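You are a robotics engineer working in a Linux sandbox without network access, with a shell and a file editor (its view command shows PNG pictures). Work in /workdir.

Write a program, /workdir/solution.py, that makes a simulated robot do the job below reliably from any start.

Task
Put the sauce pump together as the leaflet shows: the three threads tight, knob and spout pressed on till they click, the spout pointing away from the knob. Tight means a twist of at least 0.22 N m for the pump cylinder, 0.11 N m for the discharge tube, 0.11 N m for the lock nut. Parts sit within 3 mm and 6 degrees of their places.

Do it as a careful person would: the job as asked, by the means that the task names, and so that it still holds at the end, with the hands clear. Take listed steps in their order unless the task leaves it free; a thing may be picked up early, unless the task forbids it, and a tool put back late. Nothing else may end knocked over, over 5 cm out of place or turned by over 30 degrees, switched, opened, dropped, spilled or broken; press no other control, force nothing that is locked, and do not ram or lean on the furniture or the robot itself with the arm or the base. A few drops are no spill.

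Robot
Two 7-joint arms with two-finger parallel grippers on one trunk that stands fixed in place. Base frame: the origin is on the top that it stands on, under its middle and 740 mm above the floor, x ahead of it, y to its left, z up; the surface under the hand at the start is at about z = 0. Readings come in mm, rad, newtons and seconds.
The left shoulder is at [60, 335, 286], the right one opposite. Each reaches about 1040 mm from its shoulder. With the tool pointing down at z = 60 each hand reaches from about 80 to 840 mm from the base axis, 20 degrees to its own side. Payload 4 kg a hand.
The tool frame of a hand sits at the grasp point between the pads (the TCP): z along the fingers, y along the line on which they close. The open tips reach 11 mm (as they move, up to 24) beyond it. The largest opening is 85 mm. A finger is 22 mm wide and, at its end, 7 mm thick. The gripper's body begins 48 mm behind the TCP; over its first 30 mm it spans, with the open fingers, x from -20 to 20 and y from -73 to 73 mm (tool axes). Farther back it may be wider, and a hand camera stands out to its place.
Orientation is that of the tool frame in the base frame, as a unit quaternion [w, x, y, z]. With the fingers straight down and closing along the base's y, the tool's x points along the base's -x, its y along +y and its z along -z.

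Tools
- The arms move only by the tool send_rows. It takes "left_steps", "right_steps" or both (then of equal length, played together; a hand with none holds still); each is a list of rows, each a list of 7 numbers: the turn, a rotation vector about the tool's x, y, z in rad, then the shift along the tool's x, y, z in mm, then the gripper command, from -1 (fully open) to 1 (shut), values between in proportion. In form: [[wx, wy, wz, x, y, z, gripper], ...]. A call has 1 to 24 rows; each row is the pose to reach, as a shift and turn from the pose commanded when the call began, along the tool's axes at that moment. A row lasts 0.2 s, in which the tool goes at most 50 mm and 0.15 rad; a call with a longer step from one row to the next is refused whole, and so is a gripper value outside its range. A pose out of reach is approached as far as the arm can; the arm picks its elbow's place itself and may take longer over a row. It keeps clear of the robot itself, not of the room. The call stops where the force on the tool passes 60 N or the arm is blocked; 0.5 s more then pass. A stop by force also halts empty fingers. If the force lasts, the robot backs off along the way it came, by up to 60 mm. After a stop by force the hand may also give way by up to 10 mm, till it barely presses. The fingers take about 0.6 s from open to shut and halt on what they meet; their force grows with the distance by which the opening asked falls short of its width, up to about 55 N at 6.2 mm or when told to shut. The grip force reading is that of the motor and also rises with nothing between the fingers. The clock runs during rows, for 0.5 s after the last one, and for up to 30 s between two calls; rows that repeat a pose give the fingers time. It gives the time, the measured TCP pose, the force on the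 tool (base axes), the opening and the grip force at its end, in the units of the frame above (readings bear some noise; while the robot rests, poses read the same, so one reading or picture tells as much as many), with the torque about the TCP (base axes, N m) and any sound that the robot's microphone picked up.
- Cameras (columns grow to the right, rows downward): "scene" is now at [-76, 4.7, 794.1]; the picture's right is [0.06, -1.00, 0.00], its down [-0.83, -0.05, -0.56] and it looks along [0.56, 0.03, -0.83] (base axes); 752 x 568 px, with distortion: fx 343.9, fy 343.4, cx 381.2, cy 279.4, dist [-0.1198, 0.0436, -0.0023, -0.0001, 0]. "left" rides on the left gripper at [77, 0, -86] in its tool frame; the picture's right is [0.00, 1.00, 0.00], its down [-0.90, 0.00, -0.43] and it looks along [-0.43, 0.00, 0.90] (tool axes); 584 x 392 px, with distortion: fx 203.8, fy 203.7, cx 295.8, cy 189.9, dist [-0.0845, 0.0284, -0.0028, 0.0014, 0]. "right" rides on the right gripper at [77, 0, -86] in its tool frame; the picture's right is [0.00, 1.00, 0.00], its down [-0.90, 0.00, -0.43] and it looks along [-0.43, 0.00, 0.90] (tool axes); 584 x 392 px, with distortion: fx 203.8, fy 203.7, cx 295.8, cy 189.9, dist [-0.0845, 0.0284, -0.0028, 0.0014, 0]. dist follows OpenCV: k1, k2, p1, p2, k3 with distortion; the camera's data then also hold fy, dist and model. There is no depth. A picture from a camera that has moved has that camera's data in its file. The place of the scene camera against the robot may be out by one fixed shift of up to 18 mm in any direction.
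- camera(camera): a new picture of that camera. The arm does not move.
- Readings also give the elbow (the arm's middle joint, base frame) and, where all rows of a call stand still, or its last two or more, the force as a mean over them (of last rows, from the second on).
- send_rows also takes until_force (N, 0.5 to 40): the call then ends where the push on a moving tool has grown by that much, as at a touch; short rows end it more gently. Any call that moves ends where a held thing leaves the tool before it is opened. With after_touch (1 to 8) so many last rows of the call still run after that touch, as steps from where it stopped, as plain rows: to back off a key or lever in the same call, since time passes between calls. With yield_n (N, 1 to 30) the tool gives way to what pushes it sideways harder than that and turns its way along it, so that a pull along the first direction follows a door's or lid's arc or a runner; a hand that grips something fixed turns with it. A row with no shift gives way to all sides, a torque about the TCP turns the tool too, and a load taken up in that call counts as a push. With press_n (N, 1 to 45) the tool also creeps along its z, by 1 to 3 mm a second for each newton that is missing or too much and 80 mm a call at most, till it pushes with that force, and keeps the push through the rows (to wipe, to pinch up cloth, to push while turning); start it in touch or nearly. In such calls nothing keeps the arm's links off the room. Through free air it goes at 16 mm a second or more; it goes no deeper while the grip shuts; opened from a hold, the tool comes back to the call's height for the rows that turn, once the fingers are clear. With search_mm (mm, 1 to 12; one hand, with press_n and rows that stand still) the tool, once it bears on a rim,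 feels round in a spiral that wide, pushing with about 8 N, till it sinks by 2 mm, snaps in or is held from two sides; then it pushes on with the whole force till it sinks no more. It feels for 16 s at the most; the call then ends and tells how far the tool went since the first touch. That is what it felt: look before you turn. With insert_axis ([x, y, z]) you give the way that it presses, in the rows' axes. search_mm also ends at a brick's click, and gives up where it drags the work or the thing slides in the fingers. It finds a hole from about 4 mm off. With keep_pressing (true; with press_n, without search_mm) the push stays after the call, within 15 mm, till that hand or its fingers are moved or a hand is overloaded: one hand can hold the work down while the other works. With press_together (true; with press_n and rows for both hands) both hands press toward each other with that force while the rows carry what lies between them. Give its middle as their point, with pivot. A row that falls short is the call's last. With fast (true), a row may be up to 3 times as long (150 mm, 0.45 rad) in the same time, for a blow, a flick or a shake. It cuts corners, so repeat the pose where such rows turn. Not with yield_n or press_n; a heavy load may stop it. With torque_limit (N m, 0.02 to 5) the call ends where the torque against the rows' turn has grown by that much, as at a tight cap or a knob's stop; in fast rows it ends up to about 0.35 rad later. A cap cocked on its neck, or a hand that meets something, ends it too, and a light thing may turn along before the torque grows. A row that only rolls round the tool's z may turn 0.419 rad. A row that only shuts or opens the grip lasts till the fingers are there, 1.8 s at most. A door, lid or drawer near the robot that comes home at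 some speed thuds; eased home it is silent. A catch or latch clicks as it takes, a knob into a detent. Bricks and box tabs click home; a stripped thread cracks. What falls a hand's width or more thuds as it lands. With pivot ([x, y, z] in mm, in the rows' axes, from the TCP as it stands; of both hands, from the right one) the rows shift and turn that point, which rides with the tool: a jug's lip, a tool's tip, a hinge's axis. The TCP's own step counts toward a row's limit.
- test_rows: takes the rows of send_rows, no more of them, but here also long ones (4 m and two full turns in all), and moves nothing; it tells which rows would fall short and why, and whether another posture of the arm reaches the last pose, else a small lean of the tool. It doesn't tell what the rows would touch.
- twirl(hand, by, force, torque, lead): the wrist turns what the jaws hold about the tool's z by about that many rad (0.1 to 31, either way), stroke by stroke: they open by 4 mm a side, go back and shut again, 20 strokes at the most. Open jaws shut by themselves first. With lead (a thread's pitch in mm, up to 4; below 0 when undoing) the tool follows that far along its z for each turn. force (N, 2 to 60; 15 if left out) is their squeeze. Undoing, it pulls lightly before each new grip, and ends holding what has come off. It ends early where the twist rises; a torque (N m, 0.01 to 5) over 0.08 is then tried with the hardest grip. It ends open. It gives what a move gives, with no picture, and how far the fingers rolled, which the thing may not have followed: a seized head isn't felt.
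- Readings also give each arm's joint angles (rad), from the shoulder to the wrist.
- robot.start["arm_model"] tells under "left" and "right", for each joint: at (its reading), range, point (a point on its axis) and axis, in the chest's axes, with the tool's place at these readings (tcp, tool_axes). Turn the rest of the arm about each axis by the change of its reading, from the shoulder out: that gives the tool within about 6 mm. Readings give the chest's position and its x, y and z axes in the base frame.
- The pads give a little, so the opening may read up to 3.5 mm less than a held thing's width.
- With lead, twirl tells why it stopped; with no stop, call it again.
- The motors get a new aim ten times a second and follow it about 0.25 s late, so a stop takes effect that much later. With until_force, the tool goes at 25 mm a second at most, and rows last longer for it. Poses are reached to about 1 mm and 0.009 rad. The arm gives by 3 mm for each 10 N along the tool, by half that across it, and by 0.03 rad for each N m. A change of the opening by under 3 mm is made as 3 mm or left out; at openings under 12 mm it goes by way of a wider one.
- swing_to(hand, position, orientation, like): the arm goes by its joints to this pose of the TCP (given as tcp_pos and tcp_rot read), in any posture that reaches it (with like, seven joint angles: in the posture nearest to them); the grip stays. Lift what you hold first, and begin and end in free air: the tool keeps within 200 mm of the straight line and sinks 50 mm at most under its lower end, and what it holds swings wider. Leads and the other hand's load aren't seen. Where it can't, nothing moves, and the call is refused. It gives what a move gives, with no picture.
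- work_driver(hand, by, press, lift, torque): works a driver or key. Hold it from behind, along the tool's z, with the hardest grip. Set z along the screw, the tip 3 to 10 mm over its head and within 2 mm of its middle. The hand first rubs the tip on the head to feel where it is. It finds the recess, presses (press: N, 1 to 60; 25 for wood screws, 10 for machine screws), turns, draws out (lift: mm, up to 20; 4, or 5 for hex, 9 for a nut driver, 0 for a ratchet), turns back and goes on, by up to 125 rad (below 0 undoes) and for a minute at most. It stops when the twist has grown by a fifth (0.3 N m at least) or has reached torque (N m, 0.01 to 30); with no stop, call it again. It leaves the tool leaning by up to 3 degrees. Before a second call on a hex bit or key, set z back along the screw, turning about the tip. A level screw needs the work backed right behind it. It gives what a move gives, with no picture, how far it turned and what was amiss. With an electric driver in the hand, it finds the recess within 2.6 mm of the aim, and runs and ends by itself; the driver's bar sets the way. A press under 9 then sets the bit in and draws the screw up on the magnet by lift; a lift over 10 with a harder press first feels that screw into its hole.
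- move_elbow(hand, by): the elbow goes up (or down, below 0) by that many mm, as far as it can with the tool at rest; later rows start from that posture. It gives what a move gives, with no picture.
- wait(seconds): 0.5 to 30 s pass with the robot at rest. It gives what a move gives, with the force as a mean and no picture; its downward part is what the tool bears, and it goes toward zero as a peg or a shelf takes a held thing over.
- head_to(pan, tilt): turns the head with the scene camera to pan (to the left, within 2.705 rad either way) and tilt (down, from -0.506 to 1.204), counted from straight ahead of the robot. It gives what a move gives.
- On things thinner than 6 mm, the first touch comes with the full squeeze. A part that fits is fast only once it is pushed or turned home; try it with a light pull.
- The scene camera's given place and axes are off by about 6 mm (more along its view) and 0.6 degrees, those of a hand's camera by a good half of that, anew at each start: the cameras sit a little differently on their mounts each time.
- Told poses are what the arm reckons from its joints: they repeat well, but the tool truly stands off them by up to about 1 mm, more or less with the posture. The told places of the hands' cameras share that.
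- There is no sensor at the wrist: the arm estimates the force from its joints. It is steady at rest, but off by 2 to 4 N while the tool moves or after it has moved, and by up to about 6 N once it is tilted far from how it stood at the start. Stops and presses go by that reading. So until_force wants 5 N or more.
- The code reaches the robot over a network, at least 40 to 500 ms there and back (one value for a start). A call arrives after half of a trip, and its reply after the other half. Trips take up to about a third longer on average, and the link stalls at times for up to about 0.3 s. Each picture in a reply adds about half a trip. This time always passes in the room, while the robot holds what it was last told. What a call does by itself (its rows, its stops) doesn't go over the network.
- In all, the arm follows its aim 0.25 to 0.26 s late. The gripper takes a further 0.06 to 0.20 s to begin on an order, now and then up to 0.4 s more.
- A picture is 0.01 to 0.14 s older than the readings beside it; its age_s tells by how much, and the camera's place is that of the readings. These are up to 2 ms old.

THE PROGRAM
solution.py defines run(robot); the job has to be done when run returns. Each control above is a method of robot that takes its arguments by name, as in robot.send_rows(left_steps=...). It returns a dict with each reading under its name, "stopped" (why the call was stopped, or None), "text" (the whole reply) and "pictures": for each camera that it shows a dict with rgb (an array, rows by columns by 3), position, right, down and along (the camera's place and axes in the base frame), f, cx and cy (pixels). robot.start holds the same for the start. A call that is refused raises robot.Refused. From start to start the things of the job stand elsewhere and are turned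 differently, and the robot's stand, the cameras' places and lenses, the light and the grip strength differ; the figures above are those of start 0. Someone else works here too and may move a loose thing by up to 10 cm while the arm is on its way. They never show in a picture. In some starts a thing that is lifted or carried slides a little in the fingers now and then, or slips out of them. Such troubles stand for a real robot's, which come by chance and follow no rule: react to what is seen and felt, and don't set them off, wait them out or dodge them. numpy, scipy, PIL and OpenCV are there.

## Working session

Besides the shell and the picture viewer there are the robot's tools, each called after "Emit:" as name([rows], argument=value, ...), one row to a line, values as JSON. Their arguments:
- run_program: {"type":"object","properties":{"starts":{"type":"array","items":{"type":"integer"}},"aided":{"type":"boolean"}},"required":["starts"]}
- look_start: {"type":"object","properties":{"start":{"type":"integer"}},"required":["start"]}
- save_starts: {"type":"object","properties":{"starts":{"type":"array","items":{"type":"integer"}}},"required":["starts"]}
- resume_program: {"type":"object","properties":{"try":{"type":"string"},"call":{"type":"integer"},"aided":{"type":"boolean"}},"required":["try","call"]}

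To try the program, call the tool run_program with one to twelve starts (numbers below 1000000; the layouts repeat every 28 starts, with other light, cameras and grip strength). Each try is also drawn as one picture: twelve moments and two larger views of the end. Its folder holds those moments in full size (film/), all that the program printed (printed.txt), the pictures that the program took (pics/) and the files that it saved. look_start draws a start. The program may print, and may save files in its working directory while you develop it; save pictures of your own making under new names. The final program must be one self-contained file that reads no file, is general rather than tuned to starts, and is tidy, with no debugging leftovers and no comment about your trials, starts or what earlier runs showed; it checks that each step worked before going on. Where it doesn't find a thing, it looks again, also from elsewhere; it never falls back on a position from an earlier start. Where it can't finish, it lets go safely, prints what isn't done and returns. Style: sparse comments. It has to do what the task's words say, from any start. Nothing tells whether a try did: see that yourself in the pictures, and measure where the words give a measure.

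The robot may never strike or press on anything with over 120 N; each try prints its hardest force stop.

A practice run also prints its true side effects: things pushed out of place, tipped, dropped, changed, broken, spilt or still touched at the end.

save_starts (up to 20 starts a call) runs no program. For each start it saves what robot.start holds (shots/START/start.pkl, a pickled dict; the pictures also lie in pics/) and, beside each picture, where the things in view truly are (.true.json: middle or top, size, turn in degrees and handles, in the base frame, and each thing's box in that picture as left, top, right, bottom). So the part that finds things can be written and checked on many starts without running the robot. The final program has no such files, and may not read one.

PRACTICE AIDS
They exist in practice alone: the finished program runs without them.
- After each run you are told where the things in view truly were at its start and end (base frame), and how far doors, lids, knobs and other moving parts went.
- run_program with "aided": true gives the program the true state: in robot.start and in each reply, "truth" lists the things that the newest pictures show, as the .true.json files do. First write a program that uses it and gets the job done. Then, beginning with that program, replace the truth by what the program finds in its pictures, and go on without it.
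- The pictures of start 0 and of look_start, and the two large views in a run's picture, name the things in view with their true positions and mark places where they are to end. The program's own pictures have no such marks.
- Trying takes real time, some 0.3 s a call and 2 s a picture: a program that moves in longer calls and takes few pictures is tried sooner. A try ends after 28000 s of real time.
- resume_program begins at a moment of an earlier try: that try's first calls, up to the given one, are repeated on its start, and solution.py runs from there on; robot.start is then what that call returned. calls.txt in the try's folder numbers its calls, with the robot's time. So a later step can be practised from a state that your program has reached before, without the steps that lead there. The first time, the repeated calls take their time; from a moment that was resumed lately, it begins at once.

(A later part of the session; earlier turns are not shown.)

```bash
cd /workdir && cat src/a_base.py src/d_arm.py src/g_parts.py
```

```text
"""Assembles the sauce pump in the order of its leaflet. Units: mm, rad, N."""
import copy
import re
from functools import cached_property

import cv2
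import numpy as np
from scipy.spatial.transform import Rotation

HANDS = ("left", "right")
UP = np.array([0.0, 0.0, 1.0])
EX = np.array([1.0, 0.0, 0.0])
EY = np.array([0.0, 1.0, 0.0])


def unit(v):
    v = np.asarray(v, float)
    return v / np.maximum(np.linalg.norm(v, axis=-1, keepdims=True), 1e-12)


def norm(v):
    return float(np.linalg.norm(v))


def rot(vector):
    return Rotation.from_rotvec(vector).as_matrix()


def rotvec(matrix):
    return Rotation.from_matrix(matrix).as_rotvec()


def heading(angle):
    return np.array([np.cos(angle), np.sin(angle), 0.0])


def angle_between(a, b):
    return float(np.arccos(np.clip(unit(a) @ unit(b), -1, 1)))


def pose(position=(0, 0, 0), axes=None):
    T = np.eye(4)
    T[:3, 3] = position
    if axes is not None:
        T[:3, :3] = axes
    return T


def roll(angle):
    return pose(axes=rot(UP * angle))


def inverse(T):
    return pose(-T[:3, :3].T @ T[:3, 3], T[:3, :3].T)


def apply(T, points):
    return np.asarray(points, float) @ T[:3, :3].T + T[:3, 3]


def shifted(T, by):
    return pose(T[:3, 3] + by, T[:3, :3])


def axes_from(z, x=EX):
    """Right-handed axes with the given z, and x as near the given one as can be."""
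    z = unit(z)
    if abs(z @ unit(x)) > 0.999:
        x = np.roll(x, 1)
    y = unit(np.cross(z, x))
    return np.column_stack([np.cross(y, z), y, z])


def blend(A, B, share):
    turn = rotvec(A[:3, :3].T @ B[:3, :3])
    return pose(A[:3, 3] + share * (B[:3, 3] - A[:3, 3]), A[:3, :3] @ rot(share * turn))


def gap(A, B):
    return norm(A[:3, 3] - B[:3, 3]), norm(rotvec(A[:3, :3].T @ B[:3, :3]))
FULLY_OPEN = 85.0


class Trouble(Exception):
    """A step did not go as planned."""


class Missing(Trouble):
    """A part could not be found."""


class Dropped(Exception):
    """The held part left the fingers."""


def steps_along(path, shift=45.0, turn=0.14):
    """Poses along a path, as few as the limits of a row allow. After a long leg the corner is repeated, lest it be cut."""
    steps, count = [], 0
    for a, b in zip(path, path[1:]):
        far, turned = gap(a, b)
        steps += [a] * (count > 1)
        count = int(np.ceil(max(far / shift, turned / turn, 1e-6)))
        steps += [blend(a, b, (k + 1) / count) for k in range(count)]
    return steps


class Arm:
    def __init__(self, rig, name):
        start = rig.robot.start
        self.rig, self.robot, self.name = rig, rig.robot, name
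        self.kin = Kinematics(start["arm_model"][name], pose(start["chest position"], np.array(start["chest axes"]).T))
        self.aim = self.T
        self.opening = FULLY_OPEN
        self.part, self.held, self.gripped, self.touched, self.trail = None, None, FULLY_OPEN, False, []
        self.mount = inverse(self.T) @ told_place(start["pictures"][name])
        self.correction = np.eye(4)

    def reading(self, key):
        return np.array(self.rig.state[f"{self.name}_{key}"], float)

    @property
    def T(self):
        return pose(self.reading("tcp_pos"), Rotation.from_quat(np.roll(self.reading("tcp_rot"), -1)).as_matrix())

    @property
    def q(self):
        return self.reading("joint angles")

    @property
    def width(self):
        return float(self.reading("grip_width"))

    @property
    def force(self):
        return self.reading("wrist_force")

    def command(self, tool, **arguments):
        reply = self.rig.state = getattr(self.robot, tool)(**arguments)
        self.rig.heard += sounds(reply)
        return reply

    def send(self, goals, **options):
        """Plays the goals as rows; tells why it stopped, if it did."""
        grip = float(np.clip(1 - self.opening / 42.6, -1, 1))
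        for first in range(0, len(goals), 24):
            steps = inverse(self.aim) @ np.array(goals[first:first + 24])
            rows = [[*map(float, rotvec(s[:3, :3])), *map(float, s[:3, 3]), grip] for s in steps]
            stopped = self.command("send_rows", **{f"{self.name}_steps": rows}, **options)["stopped"]
            last = self.aim @ steps[-1]
            self.aim = self.T if stopped or "press_n" in options else pose(last[:3, 3], axes_from(last[:3, 2], last[:3, 0]))
            if stopped and self.part and "left the tool" in stopped:
                raise Dropped(f"the {self.part.name} slipped from the fingers")
            if stopped:
                return stopped
        return None

    def move(self, *goals, shift=45.0, turn=0.14, **options):
        return self.send(steps_along([self.aim, *goals], shift, turn), **options)

    def grip(self, opening, rows=1):
        self.opening = opening
        return self.send([self.aim] * rows)

    def aimed_at(self, goal):
        """The pose to command so that the tool, lagging as it does now, comes to the goal."""
        return goal @ inverse(self.T) @ self.aim

    def settle(self, goal, within=0.35, tries=3):
        for _ in range(tries):
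            far, turned = gap(self.T, goal)
            if far < within and turned < 0.006:
                break
            self.move(self.aimed_at(blend(self.T, goal, 0.85)))

    def links(self, q):
        _, points, _ = self.kin.forward(q)
        shares = np.linspace(0, 1, 6)[:, None]
        centres = np.concatenate([points[:, None, a] + shares * (points[:, None, b] - points[:, None, a])
                                  for a, b in ((2, 3), (3, 5))], 1)
        return np.concatenate([centres, np.full(centres.shape[:2] + (1,), 60.0)], 2)

    def body(self):
        """The hand and what it holds, as spheres."""
        load = apply(self.held, self.part.skin) if self.part else np.zeros((0, 3))
        return np.vstack([hand_spheres(max(self.opening, self.width)), np.pad(load, ((0, 0), (0, 1)), constant_values=2.0)])

    def effort(self, goals, solids):
        """How awkward each goal is for the arm; infinite where it is out of reach."""
        costs = np.full(len(goals), np.inf)
        for flipped, (q, reached) in enumerate(self.kin.postures(goals) if len(goals) else ()):
            margin = np.maximum(self.kin.margin(q), 0.01)
            bend = np.abs(q[:, 5]) + 1e-3
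            fine = reached & (margin > 0.12) & (bend > 0.3) & (clearance(self.links(q), solids) > 15)
            cost = 2.0 * flipped + 0.12 * np.abs(q - self.q).max(axis=1) + 0.25 / margin + 0.25 / bend**2
            costs = np.minimum(costs, np.where(fine, cost, np.inf))
        return costs

    def track(self, path, q=None):
        """The joint angles that the controller will take along the path, and whether each pose is within reach."""
        q, taken = self.q if q is None else q, []
        for goal in path:
            q, reached = self.kin.solve(goal[None], q, 3)
            taken.append((q[0], reached[0]))
        return map(np.array, zip(*taken))

    def can_follow(self, path, solids):
        """Whether the arm gets along the path, clear of its joints' ends, of a straight wrist and of the solids."""
        q, reached = self.track(path)
        return (reached.all() and self.kin.margin(q).min() > min(0.08, self.kin.margin(self.q) - 0.01)
                and np.abs(q[:, 5]).min() > min(0.22, abs(self.q[5]) - 0.05)
                and clearance(self.links(q), solids).min() > min(8.0, clearance(self.links(self.q[None]), solids)[0] - 2))

    def raised(self, T, height):
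        """The pose lifted to a height, drawn in where the arm would be too short or the wrist too bent."""
        if height <= T[2, 3]:
            return T
        inward = unit((self.kin.points[1] - T[:3, 3]) * (1, 1, 0))
        poses = np.array([shifted(T, UP * (height - T[2, 3]) + back * inward) for back in range(0, 301, 20)])
        q = self.kin.seeds(poses)
        return poses[np.argmax((q[:, 3] > 0.6) & (np.abs(q[:, 5]) < 1.82))]

    def ways_up(self, T, height):
        """Ways from a pose up to a height: straight, or first back along the tool or aside."""
        yield [T, self.raised(T, height)]
        for out in [T @ pose((0, 0, -70))] + [shifted(T, 40 * heading(a) + 10 * UP) for a in np.arange(6) * np.pi / 3]:
            yield [T, out, self.raised(out, height)]

    def arrivals(self, way):
        """Postures at the way's end from which the arm can go back along it to a good posture at its start."""
        ends = [self.track(steps_along(way, 30.0, 0.12), q[0]) for q, reached in self.kin.postures(way[0][None]) if reached[0]]
        return [q[-1] for q, reached in ends if reached.all()]

    def routes(self, goal, clear):
        yield [self.T, goal]
        floor = min(self.T[2, 3], goal[2, 3])
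        for height in [floor + 40] + [h for h in (130, 190, 250, 320, 400) if h > floor + 60]:
            up, down = (next(filter(clear, self.ways_up(T, height)), None) for T in (self.T, goal))
            if up and down:
                yield up + down[::-1]
                here = self.kin.solve(up[-1][None], self.q)[0][0]
                for there in self.arrivals(down):
                    yield [*up, *self.kin.forward(np.linspace(here, there, 14)[1:-1])[0], *down[::-1]]

    def route(self, goal, solids, onward, margin):
        body, ends = self.body(), np.array([self.T, goal])
        room = clearance(carried(body, ends), solids)

        def clear(way):
            path = np.array(steps_along(way, 12.0, 0.07))
            to_end = np.linalg.norm(path[:, None, :3, 3] - ends[:, :3, 3], axis=2)
            return (clearance(carried(body, path), solids) >= np.minimum(margin, (room - 1.5 + 0.1 * to_end).min(axis=1))).all()

        return next((way for way in self.routes(goal, clear)
                     if clear(way) and self.can_follow(steps_along(way + list(onward), 30.0, 0.12), solids)), None)

    def lift_elbow(self, tolerated):
        best, reached = self.kin.solve(self.T[None], self.q, 40, 0.5)
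        rise = self.kin.forward(best)[1][0, 3, 2] - self.reading("elbow")[2]
        if reached[0] and rise > tolerated:
            self.command("move_elbow", hand=self.name, by=float(rise))
            self.aim = self.T

    def swing(self, goal, solids, branch):
        """Changes posture high above the work."""
        for height in (380, 450):
            a, b = self.raised(self.T, height), self.raised(goal, height)
            way, postures = self.route(a, solids, (), 10.0), self.arrivals([goal, b])[branch:]
            if way and postures:
                self.move(*way[1:])
                turn = np.roll(Rotation.from_matrix(b[:3, :3]).as_quat(), 1)
                try:
                    self.command("swing_to", hand=self.name, position=b[:3, 3].tolist(), orientation=turn.tolist(),
                                 like=postures[0].tolist())
                except self.robot.Refused:
                    continue
                self.aim = self.T
                return

    def back_out(self, solids):
        """Returns to a high pose that the arm has passed before."""
        for T in [T for T in reversed(self.trail) if T[2, 3] > self.T[2, 3] + 30][:6]:
            way = self.route(T, solids, (), 6.0)
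            if way:
                self.move(*way[1:])
                return

    def travel(self, goal, solids, onward=(), insist=True):
        """Goes to the goal clear of the solids, in a posture from which the onward poses can be reached too."""
        self.lift_elbow(45.0)
        remedies = [lambda: self.lift_elbow(4.0), lambda: self.swing(goal, solids, 0), lambda: self.back_out(solids),
                    lambda: self.swing(goal, solids, 1)]
        for remedy in remedies * insist + [None]:
            way = self.route(goal, solids, onward, 14.0) or self.route(goal, solids, onward, 3.0)
            if way:
                self.aim, self.trail = self.T, (self.trail + way[:-1])[-30:]
                stopped = self.move(*way[1:])
                far, turned = gap(self.T, goal)
                if not stopped and far < 6 and turned < 0.05:
                    return
            if remedy:
                remedy()
        raise Trouble(f"the {self.name} arm found no way to {goal[:3, 3].round()}")

    def camera_pose(self, eye, towards, down):
        """The tool pose that puts the camera at `eye`, looking at a point."""
        along = unit(towards - eye)
        return pose(eye, axes_from(along, np.cross(down, along))) @ inverse(self.mount)

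    def picture(self):
        return View(self.robot.camera(camera=self.name)["pictures"][self.name], self)


def told_place(picture):
    return pose(picture["position"], axes_from(picture["along"], picture["right"]))


def sounds(reply):
    return [line for line in reply["text"].splitlines() if re.search(r"sound|heard|click|thud|crack", line)]
BOARD_TOP, BODY_TOP = 12.0, 26.0
BOARD_MIDDLE, BOARD_HALF = np.array([0.0, -45.0]), np.array([290.0, 140.0])
BIG_PORT, SMALL_PORT = -24.0, 38.0
SPINS = np.arange(16) * np.pi / 8
PEGS = [(250, -50, 3, 21), (125, -50, 5.2, 21), (210, 30, 5.2, 27), (150, 35, 9.2, 23), (-200, -120, 3, 21),
        (-195, -50, 4.6, 25), (0, -105, 6.5, 15), (-60, -105, 7.5, 15), (-240, 35, 20, 22), (-130, -105, 16, 25),
        (60, -105, 4, 25), (-258.3, -120, 4, 25), (-258.3, -55, 4, 25), (165, -135, 18, 20), (245, -135, 18, 20)]


def ring(bore, radius, height):
    return lathe((bore, 0), (radius, 0), (radius, height), (bore, height))


BOARD = block((*BOARD_MIDDLE, BOARD_TOP / 2), (*BOARD_HALF, BOARD_TOP / 2), 12)
BODY = (block((0, 0, 18.8), (56.1, 27.1, 6.8))
        + lathe((15.3, BODY_TOP), (15.3, 38), (9.5, 38)).moved(pose((BIG_PORT, 0, 0)))
        + lathe((10.3, BODY_TOP), (10.3, 38), (8, 38)).moved(pose((SMALL_PORT, 0, 0))))
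LEAFLET = (block((0, 0, 148.5), (210, 1.5, 148.5), 15).moved(pose((0, -95, 1), rot(-0.47 * EX)))
           + block((0, 0, 1), (210, 96, 1), 15))


def grasp(centre, width, depth, pitch=0.0, side=1, azimuth=0.0):
    """The tool in a part's frame: leaning by pitch from the part's top, the tips `depth` past the centre."""
    z = -np.cos(pitch) * UP - np.sin(pitch) * heading(azimuth)
    y = side * heading(azimuth + np.pi / 2)
    return pose(centre + z * (depth - finger_reach(width)), np.column_stack([np.cross(y, z), y, z]))


class Part:
    """A part of the pump. Its frame stands on the middle of its lower end, as it is mounted.

    grips: height, radius and tip depths of each place that the fingers can take; the first one serves to mount it.
    tilts: the angles of its axis at which it can rest. leans: those of the hand when it is mounted.
    usual: how well it matches a picture of itself. marked: which of its solids bear the colour.
    """

    def __init__(self, name, shape, colour, grips, tilts=(0,), leans=(0,), home=None, squeeze=7.0, layer="tones",
                 usual=0.6, marked=slice(None)):
        self.name, self.shape, self.colour, self.grips = name, shape, colour, grips
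        self.tilts, self.leans, self.home = np.radians(tilts), np.radians(leans), home and pose(home)
        self.squeeze, self.layer, self.usual, self.marked = squeeze, layer, usual, marked
        self.round, self.spins, self.T, self.seat = bool(grips), SPINS, None, None
        self.skin = skin(shape.solids)
        self.middle = (self.skin.min(axis=0) + self.skin.max(axis=0)) / 2
        self.size = np.linalg.norm(self.skin - self.middle, axis=1).max()
        self.height = self.skin[:, 2].max()

    @cached_property
    def core(self):
        """Points just under its coloured surface."""
        sizes = [(s.T, s.half + s.margin) for s in self.shape.solids[self.marked]]
        return thinned(skin([Solid(T, np.maximum(half - 3, 0.45 * half)) for T, half in sizes]), 24)

    @property
    def centre(self):
        return apply(self.T, self.middle)

    def solids(self, T=None):
        return [s.moved(self.T if T is None else T) for s in self.shape.solids]

    def grasps(self, mounting):
        """Each way to hold it: the tool's pose in its frame, the width held and a cost."""
        pitches = self.leans if mounting else np.radians(np.arange(0, 181, 15))
        return [(grasp(z * UP, 2 * radius, depth, pitch, side) @ pose(aside * EX), 2 * radius,
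                 0.5 * k + 0.4 * j + 2.0 * pitch * mounting + 0.25 * abs(aside))
                for k, (z, radius, depths) in enumerate(self.grips[:1] if mounting else self.grips)
                for j, depth in enumerate(depths) for pitch in pitches for side in (1, -1)
                for aside in ((0, 6, -6) if self.size < 25 and (pitch or not mounting or len(self.tilts) == 1) else (0,))]

    def rests(self):
        return [rot(EY * tilt) for tilt in self.tilts]

    def layings(self):
        """Ways to put it down, the best first: rests and headings. A squat part rights itself from a lean."""
        if not self.round:
            return [(self.rests()[:2], SPINS[::2])]
        lean = 0.6 * np.arctan2(self.skin[self.skin[:, 2] < 1, 0].max(), self.middle[2])
        lying = [rest for rest in self.rests() if abs(rest[2, 2]) < 0.4]
        return ([(self.rests()[:1], [0.0])] + [([rot(EY * min(lean, 0.7))], SPINS[::2])] * int(lean > 0.45)
                + [([rest], SPINS[::2]) for rest in lying[:1]])

    def same_poses(self, T):
        """The pose, and the one end over end if the part is the same both ways."""
        plain = self.round and len(self.shape.solids) == 1 and self.home is None and abs(T[2, 2]) < 0.9
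        return [T, T @ pose(UP * self.height, rot(EX * np.pi))][:1 + (plain and not isinstance(self, Ball))]


class Ball(Part):
    def __init__(self, name, radius, colour):
        super().__init__(name, ball(radius), colour, [(radius, radius, (4.0, 2.0))], leans=(0, 20, 40), squeeze=3.0)
        self.shape.solids = [Solid(pose(UP * radius), (0, 0), radius)]
        self.middle, self.size, self.height = UP * radius, radius, 2 * radius
        self.skin = self.middle + radius * np.vstack([np.eye(3), -np.eye(3)])


class Seal(Part):
    """A soft ring: it buckles in any but the lightest grip, and holds best by its flats."""

    def __init__(self):
        super().__init__("seal", ring(16.8, 22.5, 5), "red", [(2.5, 22.5, (5.5, 1.3))], home=(-130, -105, 20), squeeze=1.9)
        self.home, self.spins = self.home @ roll(np.radians(15)), np.radians(np.arange(0, 360, 30))


class Plate(Part):
    def __init__(self):
        shape = block((0, 0, 2.5), (60, 28, 2.5))
        for u, radius in ((BIG_PORT, 10.3), (SMALL_PORT, 7.1)):
            shape += hole((u, 0, 5), radius)
        super().__init__("bridge plate", shape, "black", [], home=(205, -135, 21))

    def grasps(self, mounting):
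        return [(grasp(np.array([u, 0, 2.5]), 56, depth, pitch, side), 56.0, 0.1 * abs(u - 20) + 0.2 * (7 - depth) + 2 * abs(pitch))
                for u in (20, 30) for depth in (7, 1.5) for pitch in (0, 0.3, -0.3) for side in (1, -1)]


class Spout(Part):
    def __init__(self):
        shape = lathe((6.4, 0), (10.8, 0), (10.8, 15.3), (10.8, 20.2), (6.3, 24.3)) + pipe(
            [(0, 0, 24.3), (0, 0, 34.5), (2.3, 0, 39.8), (7.5, 0, 42), (45, 0, 42.6), (51.6, 0, 39.7), (62, 0, 24.8)], 5.9)
        super().__init__("spout", shape, "red", [])

    def grasps(self, mounting):
        ways = [(grasp(10 * UP, 21.6, depth, pitch, side, azimuth) @ pose(aside * EX), 21.6,
                 1.5 * abs(pitch - 0.8) + 0.1 * (9 - depth) + 0.15 * abs(aside))
                for depth in (9, 6, 4) for pitch in np.radians((30, 40, 50, 60, 70, 80, 90))
                for azimuth in (np.pi / 2, -np.pi / 2) for side in (1, -1) for aside in (0, 5, -5)]
        if mounting:
            return ways
        return ways + [(pose((x, 0, 42.3), rot(EY * np.pi / 2)) @ grasp(np.zeros(3), 11.8, depth, pitch, side, azimuth + lean),
                        11.8, 0.5 + 0.03 * abs(x - 26) + 0.2 * (6 - depth) + abs(lean))
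                       for x in (26, 18, 36) for depth in (6, 3, 1) for pitch in np.radians((65, 78, 90, 102, 115))
                       for side in (1, -1) for azimuth in (np.pi / 2, -np.pi / 2) for lean in (0, 0.25, -0.25)]

    def rests(self):
        return [rot(EX * np.radians(tilt)) for tilt in (102, -102, 80, -80)]


def thinned(items, count):
    return items[np.random.default_rng(0).permutation(len(items))[:count]]


def skin(solids):
    """Points spread over the outside of the solids."""
    points = []
    for s in solids:
        spans = [np.linspace(-h, h, 2 + int(h / 6)) for h in s.half]
        if len(spans) == 2:
            angles = np.linspace(0, 2 * np.pi, 4 * (2 + int(s.half[0] / 10)), endpoint=False)
            local = [s.half[0] * heading(a) + z * UP for a in angles for z in spans[1]]
        else:
            local = lattice(*spans, 0)[:, :3]
        points.append(apply(s.T, local))
    return np.vstack(points)


def kit():
    """The parts in the leaflet's order."""
    cylinder = lathe((16.5, 0), (19.6, 0), (19.6, 2.4), (20.7, 2.4), (20.7, 15.4), (20.3, 15.4), (20.3, 84.6), (16.5, 84.6))
    tube = lathe((11.3, 0), (14.6, 0), (14.6, 17.5), (7.5, 24), (7.5, 74.5), (11.7, 74.5), (11.7, 90.5), (5.7, 90.5),
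                 (5.7, 135), (3.7, 135))
    plunger = lathe((0, 0), (16.1, 0), (16.1, 14.5), (3.9, 14.5), (3.9, 167.3), (3.0, 168.5), (0, 168.5))
    bush = lathe((4.2, 0), (9.2, 0), (9.2, 5.2), (14, 5.2), (14, 15), (4.2, 15))
    knob = lathe((4.5, 0), (10.5, 0), (10.5, 12), (18.9, 15.2), (18.9, 24.3), (13.1, 31.2), (0, 31.2))
    collars = [Part(f"{which} collar", ring(4.4, 11.3, 10), "blue", [(5, 11.3, (4, 2))], (0, 90), (0, 15, 30),
                    home=(-258.3, v, 17), squeeze=4.0) for which, v in (("first", -55), ("second", -120))]
    return [
        Part("body", BODY, "steel", [], usual=0.5, marked=slice(1)),
        Ball("white ball", 8.0, "white"),
        Ball("blue ball", 6.5, "blue"),
        Seal(),
        Part("cylinder", cylinder, "steel", [(68, 20.3, (10, 14)), (50, 20.3, (12, 8))], (0, 90, 180)),
        Part("discharge tube", tube, "steel", [(82.5, 11.7, (7.5, 5)), (60, 7.5, (8, 5)), (112, 5.7, (7, 4))], (0, 92.3, 84),
             usual=0.42),
        Part("plunger", plunger, "white", [(150, 3.9, (10,)), (60, 3.9, (7, 4)), (90, 3.9, (6, 3))], (0, 94.5),
             usual=0.4, marked=slice(1)),
        Plate(),
        Part("lock nut", ring(6.9, 13.6, 12), "brass", [(6, 13.6, (3.5, 2))], (0, 45, 90)),
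        Part("guide bush", bush, "white", [(10.1, 14, (4, 2, 1))], (0, 45, 90, 135, 180), (25, 32), squeeze=4.0),
        *collars,
        Part("spring", ring(7, 9, 50), "wire", [(36, 9, (7, 4)), (25, 9, (7, 4)), (14, 9, (7, 4))], (0, 90), squeeze=3.0,
             layer="grain", usual=0.38),
        Part("washer", ring(4.6, 11.9, 5), "red", [(2.5, 11.9, (5, 1.3))], leans=(0, 15, 30), home=(60, -105, 21), squeeze=4.0),
        Part("knob", knob, "black", [(20, 18.9, (6, 4, 9)), (6, 10.5, (4,))], (0, 55, 70, 90, 180), usual=0.65),
        Spout()]
```

```bash
cd /workdir && cat src/h_search.py src/i_bench.py
```

```text
def open_pixels(view, solids):
    """1 where the picture shows the table or what lies on it, 0 where one of the solids is in the way."""
    rows, columns = view.rgb.shape[:2]
    uv = np.stack(np.meshgrid(np.arange(1, columns, 3.0), np.arange(1, rows, 3.0)), 2)
    rays = cv2.undistortPoints(((uv - view.centre) / view.focal).reshape(-1, 1, 2), np.eye(3), view.dist)[:, 0]
    rays, eye = np.column_stack([rays, np.ones(len(rays))]) @ view.place[:3, :3].T, view.eye
    ground = eye + rays * (eye[2] / np.maximum(-rays[:, 2:], 0.2))
    free = rays[:, 2] < -0.2
    for solid in solids:
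        free[free] = ~solid.hides(ground[free], eye, 2.5)
    return cv2.resize(free.reshape(uv.shape[:2]).astype(np.float32), (columns, rows))


def resting(part, axes, place):
    """The part's pose with its middle over the place and its lowest point at the place's height."""
    lowest = (part.skin @ axes.T)[:, 2].min() if not isinstance(part, Ball) else (axes @ part.middle)[2] - part.size
    return pose(place - (axes @ part.middle) * (1, 1, 0) - lowest * UP, axes)


class Search:
    """Edges and colours of several views, gathered on level planes, in which outlines are tried everywhere."""

    CELL, STEP, LEVELS, BINS, RIM = 2.0, 6.0, 11, 8, 46

    def __init__(self, views, board, known, low, high):
        self.board = board
        self.grid = np.stack(np.meshgrid(*[np.arange(a, b, self.CELL) for a, b in zip(low, high)], [0.0]), -1)[:, :, 0]
        rows, columns = self.grid.shape[:2]
        rims = [bar((*(BOARD_MIDDLE + BOARD_HALF * a), 8), (*(BOARD_MIDDLE + BOARD_HALF * b), 8), 0.5, 4).moved(board)
                for a, b in (((1, 1), (1, -1)), ((1, -1), (-1, -1)), ((-1, -1), (-1, 1)), ((-1, 1), (1, 1)))]
        layers = [(v, open_pixels(v, v.blinds + known), open_pixels(v, rims)) for v in views]
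        self.edges = np.zeros((self.LEVELS, self.BINS, rows + 2 * self.RIM, columns + 2 * self.RIM), np.int8)
        self.colours = np.zeros((self.LEVELS, len(COLOURS)) + self.edges.shape[2:], np.int8)
        inner = np.s_[self.RIM:-self.RIM, self.RIM:-self.RIM]
        for level in range(self.LEVELS):
            points = apply(board, self.grid + UP * level * self.STEP).astype(np.float32)
            total = sum(self.contribution(points, *layer) for layer in layers)
            mean = total[..., 1:3] / (total[..., :1] + 0.02)
            for k in range(self.BINS):
                angle = 2 * np.pi * k / self.BINS
                along = cv2.GaussianBlur(mean[..., 0] * np.cos(angle) + mean[..., 1] * np.sin(angle), (0, 0), 0.6)
                self.edges[level, k][inner] = 100 * np.clip(along, -0.15, 0.6)
            self.colours[level][(slice(None), *inner)] = np.moveaxis(total[..., 4:] / (total[..., 3:4] + 0.02), 2, 0) / 2.55

    def contribution(self, points, view, free, off_rims):
        coarse = points[::4, ::4]
        way = view.eye - coarse
        far = np.linalg.norm(way, axis=2)
        wide = np.stack(np.meshgrid(np.arange(points.shape[1]) / 4, np.arange(points.shape[0]) / 4), 2).astype(np.float32)
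        spread = cv2.remap(np.dstack([view.project(coarse), (way[..., 2] / far) ** 4 * (250 / far) ** 2]).astype(np.float32),
                           wide, None, cv2.INTER_LINEAR, borderMode=cv2.BORDER_REPLICATE)
        uv = np.ascontiguousarray(spread[..., :2])
        weight = cv2.erode(cv2.remap(free, uv, None, cv2.INTER_LINEAR), np.ones((3, 3))) * spread[..., 2]
        tones = sample(view.tones, uv)
        gx, gy = (cv2.Sobel(tones, cv2.CV_32F, *d, scale=0.125) for d in ((1, 0), (0, 1)))
        scale = 1 / ((gx * gx + gy * gy).sum(2) + 0.035**2)
        ones, trust = np.ones_like(weight), sample(off_rims, uv)
        found = [trust, (gy * gy - gx * gx).sum(2) * scale * trust, -2 * (gx * gy).sum(2) * scale * trust]
        return np.dstack(found + [ones, cv2.remap(view.colours, uv, None, cv2.INTER_NEAREST)]) * weight[..., None]

    def mean(self, maps, points, kinds):
        rows, columns = self.grid.shape[:2]
        total = np.zeros((rows, columns), np.int16)
        cells = np.round(points / (self.CELL, self.CELL, self.STEP)).astype(int) + (self.RIM, self.RIM, 0)
        for (x, y, level), kind in zip(cells, kinds):
            total += maps[min(level, self.LEVELS - 1), kind, y:y + rows, x:x + columns]
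        return total * np.float32(0.01 / len(points))

    def proposals(self, part, count):
        """The likeliest few poses of the part for each way that it can rest."""
        outside = (np.abs(self.grid[..., :2] - BOARD_MIDDLE) - BOARD_HALF).max(axis=2)
        surfaces = [(BOARD_TOP, outside < 0.5 * part.size), (0.0, outside > -0.5 * part.size)]
        inner, found = part.core, []
        for rest in part.rests():
            base = resting(part, rest, np.zeros(3))
            shape = part.shape.moved(base)
            points, tangents, _ = shape.edges(UP * 3000)
            if (points[:, 2] < 54).sum() < 12:
                points, tangents = shape.creases[:, :3], shape.creases[:, 3:6]
            keep = thinned(np.flatnonzero(points[:, 2] < 54), 70)
            points, slopes = points[keep], np.arctan2(tangents[keep, 1], tangents[keep, 0])
            inside = apply(base, inner)
            inside = inside[inside[:, 2] < 54]
            turns = 1 if part.round and abs(rest[2, 2]) > 0.99 else int(1.3 * part.size) + 4
            best, poses, which = np.zeros(outside.shape, np.float32), [], np.zeros(outside.shape, np.int16)
            for yaw in np.linspace(0, 2 * np.pi, turns, endpoint=False):
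                bins = np.round((slopes + yaw) * self.BINS / np.pi).astype(int) % self.BINS
                for height, allowed in surfaces:
                    T = pose(UP * height, rot(UP * yaw))
                    tint = self.mean(self.colours, apply(T, inside), [COLOURS.index(part.colour)] * len(inside))
                    outline = self.mean(self.edges, apply(T, points), bins)
                    score = (0.3 * tint**2 if part.colour == "wire" else (outline + 0.03) * (0.1 + tint)) * allowed
                    which[score > best] = len(poses)
                    best = np.maximum(best, score)
                    poses.append(T @ base)
            peaks = np.argwhere((best == cv2.dilate(best, np.ones((7, 7)))) & (best > 0.02))
            peaks = sorted(map(tuple, peaks), key=lambda at: -best[at])[:count]
            found += [(best[at], self.board @ pose(self.grid[at]) @ poses[which[at]]) for at in peaks]
        top = max((score for score, _ in found), default=0)
        return [T for score, T in found if score > 0.3 * top]


def tint(part, T, views, solids):
    """How far the pictures show the part's colour where it would be."""
    points, seen = apply(T, part.core), []
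    for view in views:
        uv = view.project(points[view.sees(points, solids)]).round().astype(int)
        seen += list(view.colours[uv[:, 1], uv[:, 0], COLOURS.index(part.colour)])
    return float(np.sum(seen)) / 255 / (len(seen) + 1)


def hover(part, T, board):
    """How far the part's lowest point is over the board or the table."""
    points = apply(inverse(board) @ T, part.skin if not isinstance(part, Ball) else [part.middle])
    ground = BOARD_TOP * (np.abs(points[:, :2] - BOARD_MIDDLE) < BOARD_HALF - 2).all(axis=1)
    return (points[:, 2] - ground).min() - part.size * isinstance(part, Ball)


def settle_on(part, T, views, solids, spread, board):
    """Fits a resting part near T to the views. Gives its pose and its likeness, about 1 for the real thing."""
    points, chosen = apply(T, part.core), []
    for view in sorted(views, key=lambda v: norm(v.eye - points.mean(axis=0))):
        if len(chosen) < 4 and view.sees(points, solids, 10).mean() > 0.35:
            chosen.append(view)
    if isinstance(part, Ball):
        turns = np.zeros((6, 0))
    elif part.round:
        flat = abs(T[2, 2]) > 0.99 and part.height > 0.8 * part.size
        turn = spread * (0.012 if flat else min(0.06, 2.0 / part.size))
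        turns = freedom(0, (turn, turn, 0), T[:3, :3])
    else:
        turns = freedom(0, spread * 0.035)
    T, support = fit(part.shape, T, chosen, np.hstack([freedom((spread, spread, min(spread, 3.0))), turns]), solids, layer=part.layer)
    space = hover(part, T, board)
    if chosen and 0.8 < abs(space) and space < 4:
        sight = unit(sum(unit(view.eye - apply(T, part.middle)) for view in chosen))
        down = fit(part.shape, shifted(T, -space * sight / max(sight[2], 0.5)), chosen,
                   np.hstack([freedom((1.5, 1.5, 0.2)), 0.3 * turns]), solids, layer=part.layer, tries=200)
        T, support = down if space < -1.5 or down[1] > 0.88 * support else (T, support)
    mirrors = part.colour == "steel" and part.round and abs(T[2, 2]) > 0.98
    return T, support * (0.25 + 0.75 * max(tint(part, T, chosen, solids), 0.65 * mirrors)) / part.usual


def try_rests(part, found, views, solids, board):
    """Tries the fit again with a round part resting in each of its ways."""
    T = found[0]
    turns = np.arctan2(T[1, 2], T[0, 2]) + SPINS[::4]
    place = np.r_[apply(T, part.middle)[:2], apply(T, part.skin)[:, 2].min() - hover(part, T, board)]
    for rest in part.rests() if part.round and not isinstance(part, Ball) else ():
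        for turn in turns if abs(rest[2, 2]) < 0.99 else turns[:1]:
            rival = settle_on(part, resting(part, rot(UP * turn) @ rest, place), views, solids, 3.0, board)
            found = rival if rival[1] > found[1] + 0.06 else found
    return found


def polish(part, found, views, solids, tries, board):
    """Tries the fit again from turned poses, for a part that leans on something."""
    rng = np.random.default_rng(2)
    for _ in range(0 if isinstance(part, Ball) else tries):
        T = found[0]
        start = motion(np.r_[0, 0, 0, rng.normal(size=3) * min(0.4, 9 / part.size)], apply(T, part.middle)) @ T
        found = max(found, settle_on(part, start, views, solids, 3.5, board), key=lambda f: f[1])
    return found


def find_board(view):
    """The board's rough pose, from its colour; it may be the wrong way round."""
    grid = np.stack(np.meshgrid(np.arange(0, 1100, 3.0), np.arange(-600, 600, 3.0), [BOARD_TOP]), -1)[:, :, 0]
    hue, depth, light = np.moveaxis(cv2.cvtColor(sample(view.rgb, view.project(grid)), cv2.COLOR_RGB2HSV), 2, 0)
    mask = cv2.morphologyEx(np.uint8((hue > 15) & (hue < 38) & (depth > 120) & (light > 40)), cv2.MORPH_OPEN, np.ones((3, 3)))
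    count, labels, stats, _ = cv2.connectedComponentsWithStats(mask)
    if count < 2:
        return None
    centre, size, angle = cv2.minAreaRect(grid[labels == 1 + np.argmax(stats[1:, 4])][:, :2].astype(np.float32))
    if np.abs(np.sort(size)[::-1] - 2 * BOARD_HALF).max() > 45:
        return None
    return pose((*centre, 0), rot(UP * np.radians((angle + 90 * (size[0] < size[1])) % 180))) @ pose((*-BOARD_MIDDLE, 0))


def find_leaflet(view, board, views):
    """The leaflet's pose behind the board, roughly from the scene's view and then from the others."""
    poses = np.array([board @ pose((u, v, 0), rot(UP * yaw)) for u in range(-200, 201, 12) for v in range(220, 340, 8)
                      for yaw in np.arange(-0.4, 0.41, 0.04)], np.float32)
    points, tangents, _ = LEAFLET.edges(apply(inverse(board @ pose((0, 270, 0))), view.eye))
    keep = thinned(np.arange(len(points)), 70)
    tones, scores = cv2.GaussianBlur(view.tones[..., 0], (0, 0), 1.5), []
    for batch in np.array_split(poses, 20):
        uv, ahead = (view.project(p @ batch[:, :3, :3].transpose(0, 2, 1) + batch[:, None, :3, 3])
                     for p in (points[keep], points[keep] + tangents[keep]))
        across = 2.5 * unit(ahead - uv)[..., ::-1] * (1, -1)
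        scores.append(np.minimum(np.abs(sample(tones, uv + across) - sample(tones, uv - across)), 0.15).mean(axis=1))
    rough = poses[np.argsort(-np.concatenate(scores))[:24:4]].astype(float)
    return max((fit(LEAFLET, T, views, freedom((18, 14, 0), (0, 0, 0.03))) for T in rough), key=lambda f: f[1])
TABLE = Solid(pose((500, 0, -50)), (2000, 2000, 50))
POSTS = [Solid(pose((60, y, 150)), (60, 190)) for y in (-335, 335)] + [Solid(pose((-60, 0, 400)), (70, 50, 450))]
TOOL_DOWN = axes_from(-UP, -EX)
PARKING = {"left": pose((300, 450, 350), TOOL_DOWN), "right": pose((420, -520, 380), TOOL_DOWN)}
SURVEY = {"right": [(-330, 60, 305, 0.0), (-340, -80, 305, -0.8), (-200, -100, 305, -1.6), (-130, 70, 305, -0.8)],
          "left": [(60, 40, 400, 3.1), (230, 70, 305, 3.1), (230, -120, 305, 2.3), (30, -150, 305, 1.6),
                   (40, 70, 305, 1.6), (-130, 0, 305, 2.3)]}
ALIKE = 0.55


class Bench:
    """The robot, and what it knows of the things before it."""

    def __init__(self, robot):
        self.robot, self.state, self.heard = robot, robot.start, []
        self.arms = {name: Arm(self, name) for name in HANDS}
        self.parts = {part.name: part for part in kit()}
        self.body = self.parts["body"]
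        self.body.seat = np.eye(4)
        self.board, self.last, self.fixtures, self.mistaken, self.failures = None, None, [], [], {}
        self.moved, self.released = {}, set()

    def surfaces(self):
        return [TABLE, BOARD.solids[0].moved(self.board)]

    def things(self, *without):
        return self.fixtures + [solid for part in self.parts.values() if part.T is not None and part not in without
                                for solid in part.solids()]

    def solids(self, *without):
        return self.surfaces() + self.things(*without)

    def loose(self):
        held = [arm.part for arm in self.arms.values()]
        return [part for part in self.parts.values() if part.seat is None and part not in held]

    def make_way(self, arm, solids=None):
        """Parks the other arm."""
        for other in self.arms.values():
            if other is not arm and gap(other.T, PARKING[other.name])[0] > 30:
                other.travel(PARKING[other.name], solids or self.solids())

    def unknown_room(self):
        """Where things may be, as long as they haven't been seen."""
        return [TABLE, *POSTS, Solid(self.board @ pose((0, -40, 90)), (420, 200, 85)),
                Solid(self.board @ pose((0, 330, 135)), (380, 115, 135))]

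    def view_from_above(self, arm, place, roll, solids):
        """A picture from a place over the board, or from as near to it as the arm gets."""
        eye, down = apply(self.board, place), rot(UP * roll) @ -self.board[:3, 1]
        inward = unit((arm.kin.points[1] - eye) * (1, 1, 0))
        poses = np.array([arm.camera_pose(eye + back * inward, eye + back * inward - UP + 0.2 * d, d)
                          for back in range(0, 181, 30) for d in (rot(UP * turn) @ down for turn in (0, 0.8, -0.8))])
        costs = arm.effort(poses, solids) + 0.2 * np.arange(len(poses))
        costs[clearance(carried(arm.body(), poses), solids) < 8] = np.inf
        for k in [k for k in np.argsort(costs) if np.isfinite(costs[k])][:3]:
            try:
                arm.travel(poses[k], solids)
                return [arm.picture()]
            except Trouble:
                continue
        return []

    def survey(self, solids, aside=0.0):
        views = []
        for name, places in SURVEY.items():
            arm = self.arms[name]
            self.make_way(arm, solids)
            arm.grip(FULLY_OPEN)
            for u, v, z, roll in places:
                views += self.view_from_above(arm, (u + aside, v + aside, z), roll, solids)
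        return views

    def scene(self):
        return View(self.robot.camera(camera="scene")["pictures"]["scene"])

    def get_bearings(self):
        """Finds the board, the leaflet and the parts, and learns how the cameras sit on the hands."""
        for arm in self.arms.values():
            arm.move(shifted(arm.T, UP * max(1.0, 360 - arm.T[2, 3])))
        for arm in self.arms.values():
            arm.travel(PARKING[arm.name], [Solid(pose((500, 0, 0)), (2000, 2000, 280))])
        overview = self.scene()
        self.board = find_board(overview)
        for tilt in (1.15, 0.8):
            if self.board is None:
                self.robot.head_to(pan=0.0, tilt=tilt)
                overview = self.scene()
                self.board = find_board(overview)
        if self.board is None:
            raise Trouble("the board is not to be seen")
        views = self.survey(self.unknown_room())
        homed = [part for part in self.parts.values() if part.home is not None]
        scenery = sum((part.shape.moved(part.home) for part in homed), BOARD + BODY)
        turned = self.board @ pose((*2 * BOARD_MIDDLE, 0), rot(UP * np.pi))
        self.board, _ = max((fit(scenery, T, views, freedom((16, 16, 0), (0, 0, 0.02))) for T in (self.board, turned)),
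                            key=lambda f: f[1])
        self.board, support = adjust(scenery, self.board, views, 8.0)
        if support < 0.3:
            raise Trouble("the board does not look as it should")
        leaflet, support = find_leaflet(overview, self.board, views)
        stand = LEAFLET.solids + [Solid(pose((0, 40, 80)), (170, 55, 80))]
        self.body.T = self.board
        self.fixtures = POSTS + [
            Solid(self.board @ pose((u, v, top / 2)), (radius, top / 2)) for u, v, radius, top in PEGS] + (
            [s.moved(leaflet, 0.5) for s in stand] if support > 0.2 else self.unknown_room()[-1:])
        for part in homed:
            T, likeness = settle_on(part, self.board @ part.home, views, POSTS, 1.0, self.board)
            part.T = T if likeness > ALIKE else None
        self.search(views, (-540, -290), (480, 250))
        for arm in reversed(self.arms.values()):
            self.make_way(arm)
            views += self.study(arm, self.over_body(arm), self.board[:3, 3] + 30 * UP)
        self.board, _ = adjust(scenery, self.board, views, 3.0, self.things(self.body, *homed)[len(self.fixtures):])
        self.body.T = self.board

    def over_body(self, arm):
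        poses = np.array([self.board @ pose(UP * z, rot(UP * turn) @ TOOL_DOWN)
                          for z in (100, 150, 220) for turn in np.arange(0, 6.2, np.pi / 4)])
        costs = arm.effort(poses, self.solids()) + poses[:, 2, 3] / 50
        costs[clearance(carried(arm.body(), poses), self.solids()) < 15] = np.inf
        return poses[np.argmin(costs)]

    def search(self, views, low, high):
        """Looks for all missing parts within a rectangle on the board's axes. Gives the finds that stayed doubtful."""
        missing = [part for part in self.loose() if part.T is None]
        known, doubts = self.things(), []
        maps = Search(views, self.board, known, low, high)
        finds = [(*settle_on(part, T, views, known, 3.5, self.board), part) for part in missing for T in maps.proposals(part, 4)]
        for *found, part in sorted(finds, key=lambda f: -f[1]):
            centre = apply(found[0], part.middle)
            if part.T is not None or found[1] < 0.24 or any(p is part and norm(c - centre) < 8 for p, c in self.mistaken):
                continue
            if found[1] < 0.6 and part.size < 25 and not self.occupied(part, found[0]):
                found = try_rests(part, found, views, known, self.board)
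            T, likeness = polish(part, found, views, known, 8, self.board) if found[1] < 0.9 else found
            if not self.occupied(part, T):
                if likeness > ALIKE:
                    part.T = T
                elif not any(p is part and norm(c - centre) < 40 for p, c in doubts):
                    doubts.append((part, centre))
        return doubts

    def occupied(self, part, T):
        points = apply(T, thinned(skin([Solid(s.T, 0.5 * s.half) for s in part.shape.solids]), 60))
        inside = [solid.distance(points) < 1 for solid in self.things(part)]
        return np.any(inside, axis=0).mean() > 0.15

    def search_around(self, views, point, reach=150):
        middle = apply(inverse(self.board), point)[:2]
        self.search(views, middle - reach, middle + reach)

    def look_around(self, point, height):
        arm = min(self.arms.values(), key=lambda a: norm(a.kin.points[1] - point))
        self.make_way(arm)
        arm.grip(FULLY_OPEN)
        u, v, _ = apply(inverse(self.board), point)
        views = [view for du, dv in ((-70, 0), (70, 0), (0, -70))
                 for view in self.view_from_above(arm, (u + du, min(v, 90) + dv, height), SURVEY[arm.name][1][3], self.solids())]
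        self.search_around(views, point, 0.8 * height)

    def locate(self, part, near=None):
        """Makes sure that the part's place is known, looking again, closer and from elsewhere if need be."""
        if part.T is None and near is not None:
            self.look_around(near, 310)
        for aside in (0.0, -50.0):
            if part.T is None:
                views = self.survey(self.solids(), aside)
                self.recheck(views)
                doubts = self.search(views, (-620, -330), (560, 330))
                self.mistaken = []
                for centre in [c for p, c in doubts if p is part][:2]:
                    if part.T is None:
                        self.look_around(centre, 210 + 0.6 * max(p.height for p in self.loose() if p.T is None))
        if part.T is None:
            raise Missing(f"the {part.name} is not to be found")

    def recheck(self, views, *without):
        """Forgets the places of loose parts that are plainly no longer there. Gives those places."""
        gone = []
        for part in self.loose():
            if part.T is not None and part not in without:
                others, points = self.things(part), apply(part.T, part.core)
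                clear = [v for v in views if norm(v.eye - part.centre) < 380 and v.sees(points, others, 25).mean() > 0.8]
                if clear and settle_on(part, part.T, clear, others, 2.0, self.board)[1] < 0.4:
                    gone.append(part.centre)
                    part.T = None
        return gone

    def study(self, arm, T, point, onward=(), aside=0 * EX):
        """Two pictures of a point: one with the tool turned about it, and one from near T."""
        solids, views = self.solids(), []
        for turns, beyond in (((1.57, -1.57, 1.1, -1.1, 0.6, -0.6), ()), ((0.0,), onward)):
            choices = [(turn, lift, share) for turn in turns for lift in (0, 25, 60, 110) for share in (1, 0)]
            poses = np.array([motion(np.r_[0, 0, lift, 0, 0, turn], point) @ T @ pose(aside * share)
                              for turn, lift, share in choices])
            costs = arm.effort(poses, solids) + [1.2 * abs(abs(turn) - 1.57) + lift / 50 - share for turn, lift, share in choices]
            room = clearance(carried(arm.body(), poses), solids)
            costs += np.where(room > min(8.0, room.max() - 1), 0, np.inf)
            eyes = (poses @ arm.mount)[:, :3, 3]
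            costs += [3 * any(s.hides(point[None], eye, 0)[0] and s.distance(point) > 1 for s in solids) for eye in eyes]
            best = [k for k in np.argsort(costs) if np.isfinite(costs[k])]
            for k, insist in [(k, False) for k in best[:3]] + [(k, True) for k in best[:len(turns) == 1]]:
                try:
                    arm.travel(poses[k], solids, beyond, insist)
                except Trouble:
                    continue
                views.append(arm.picture())
                break
        return views
```

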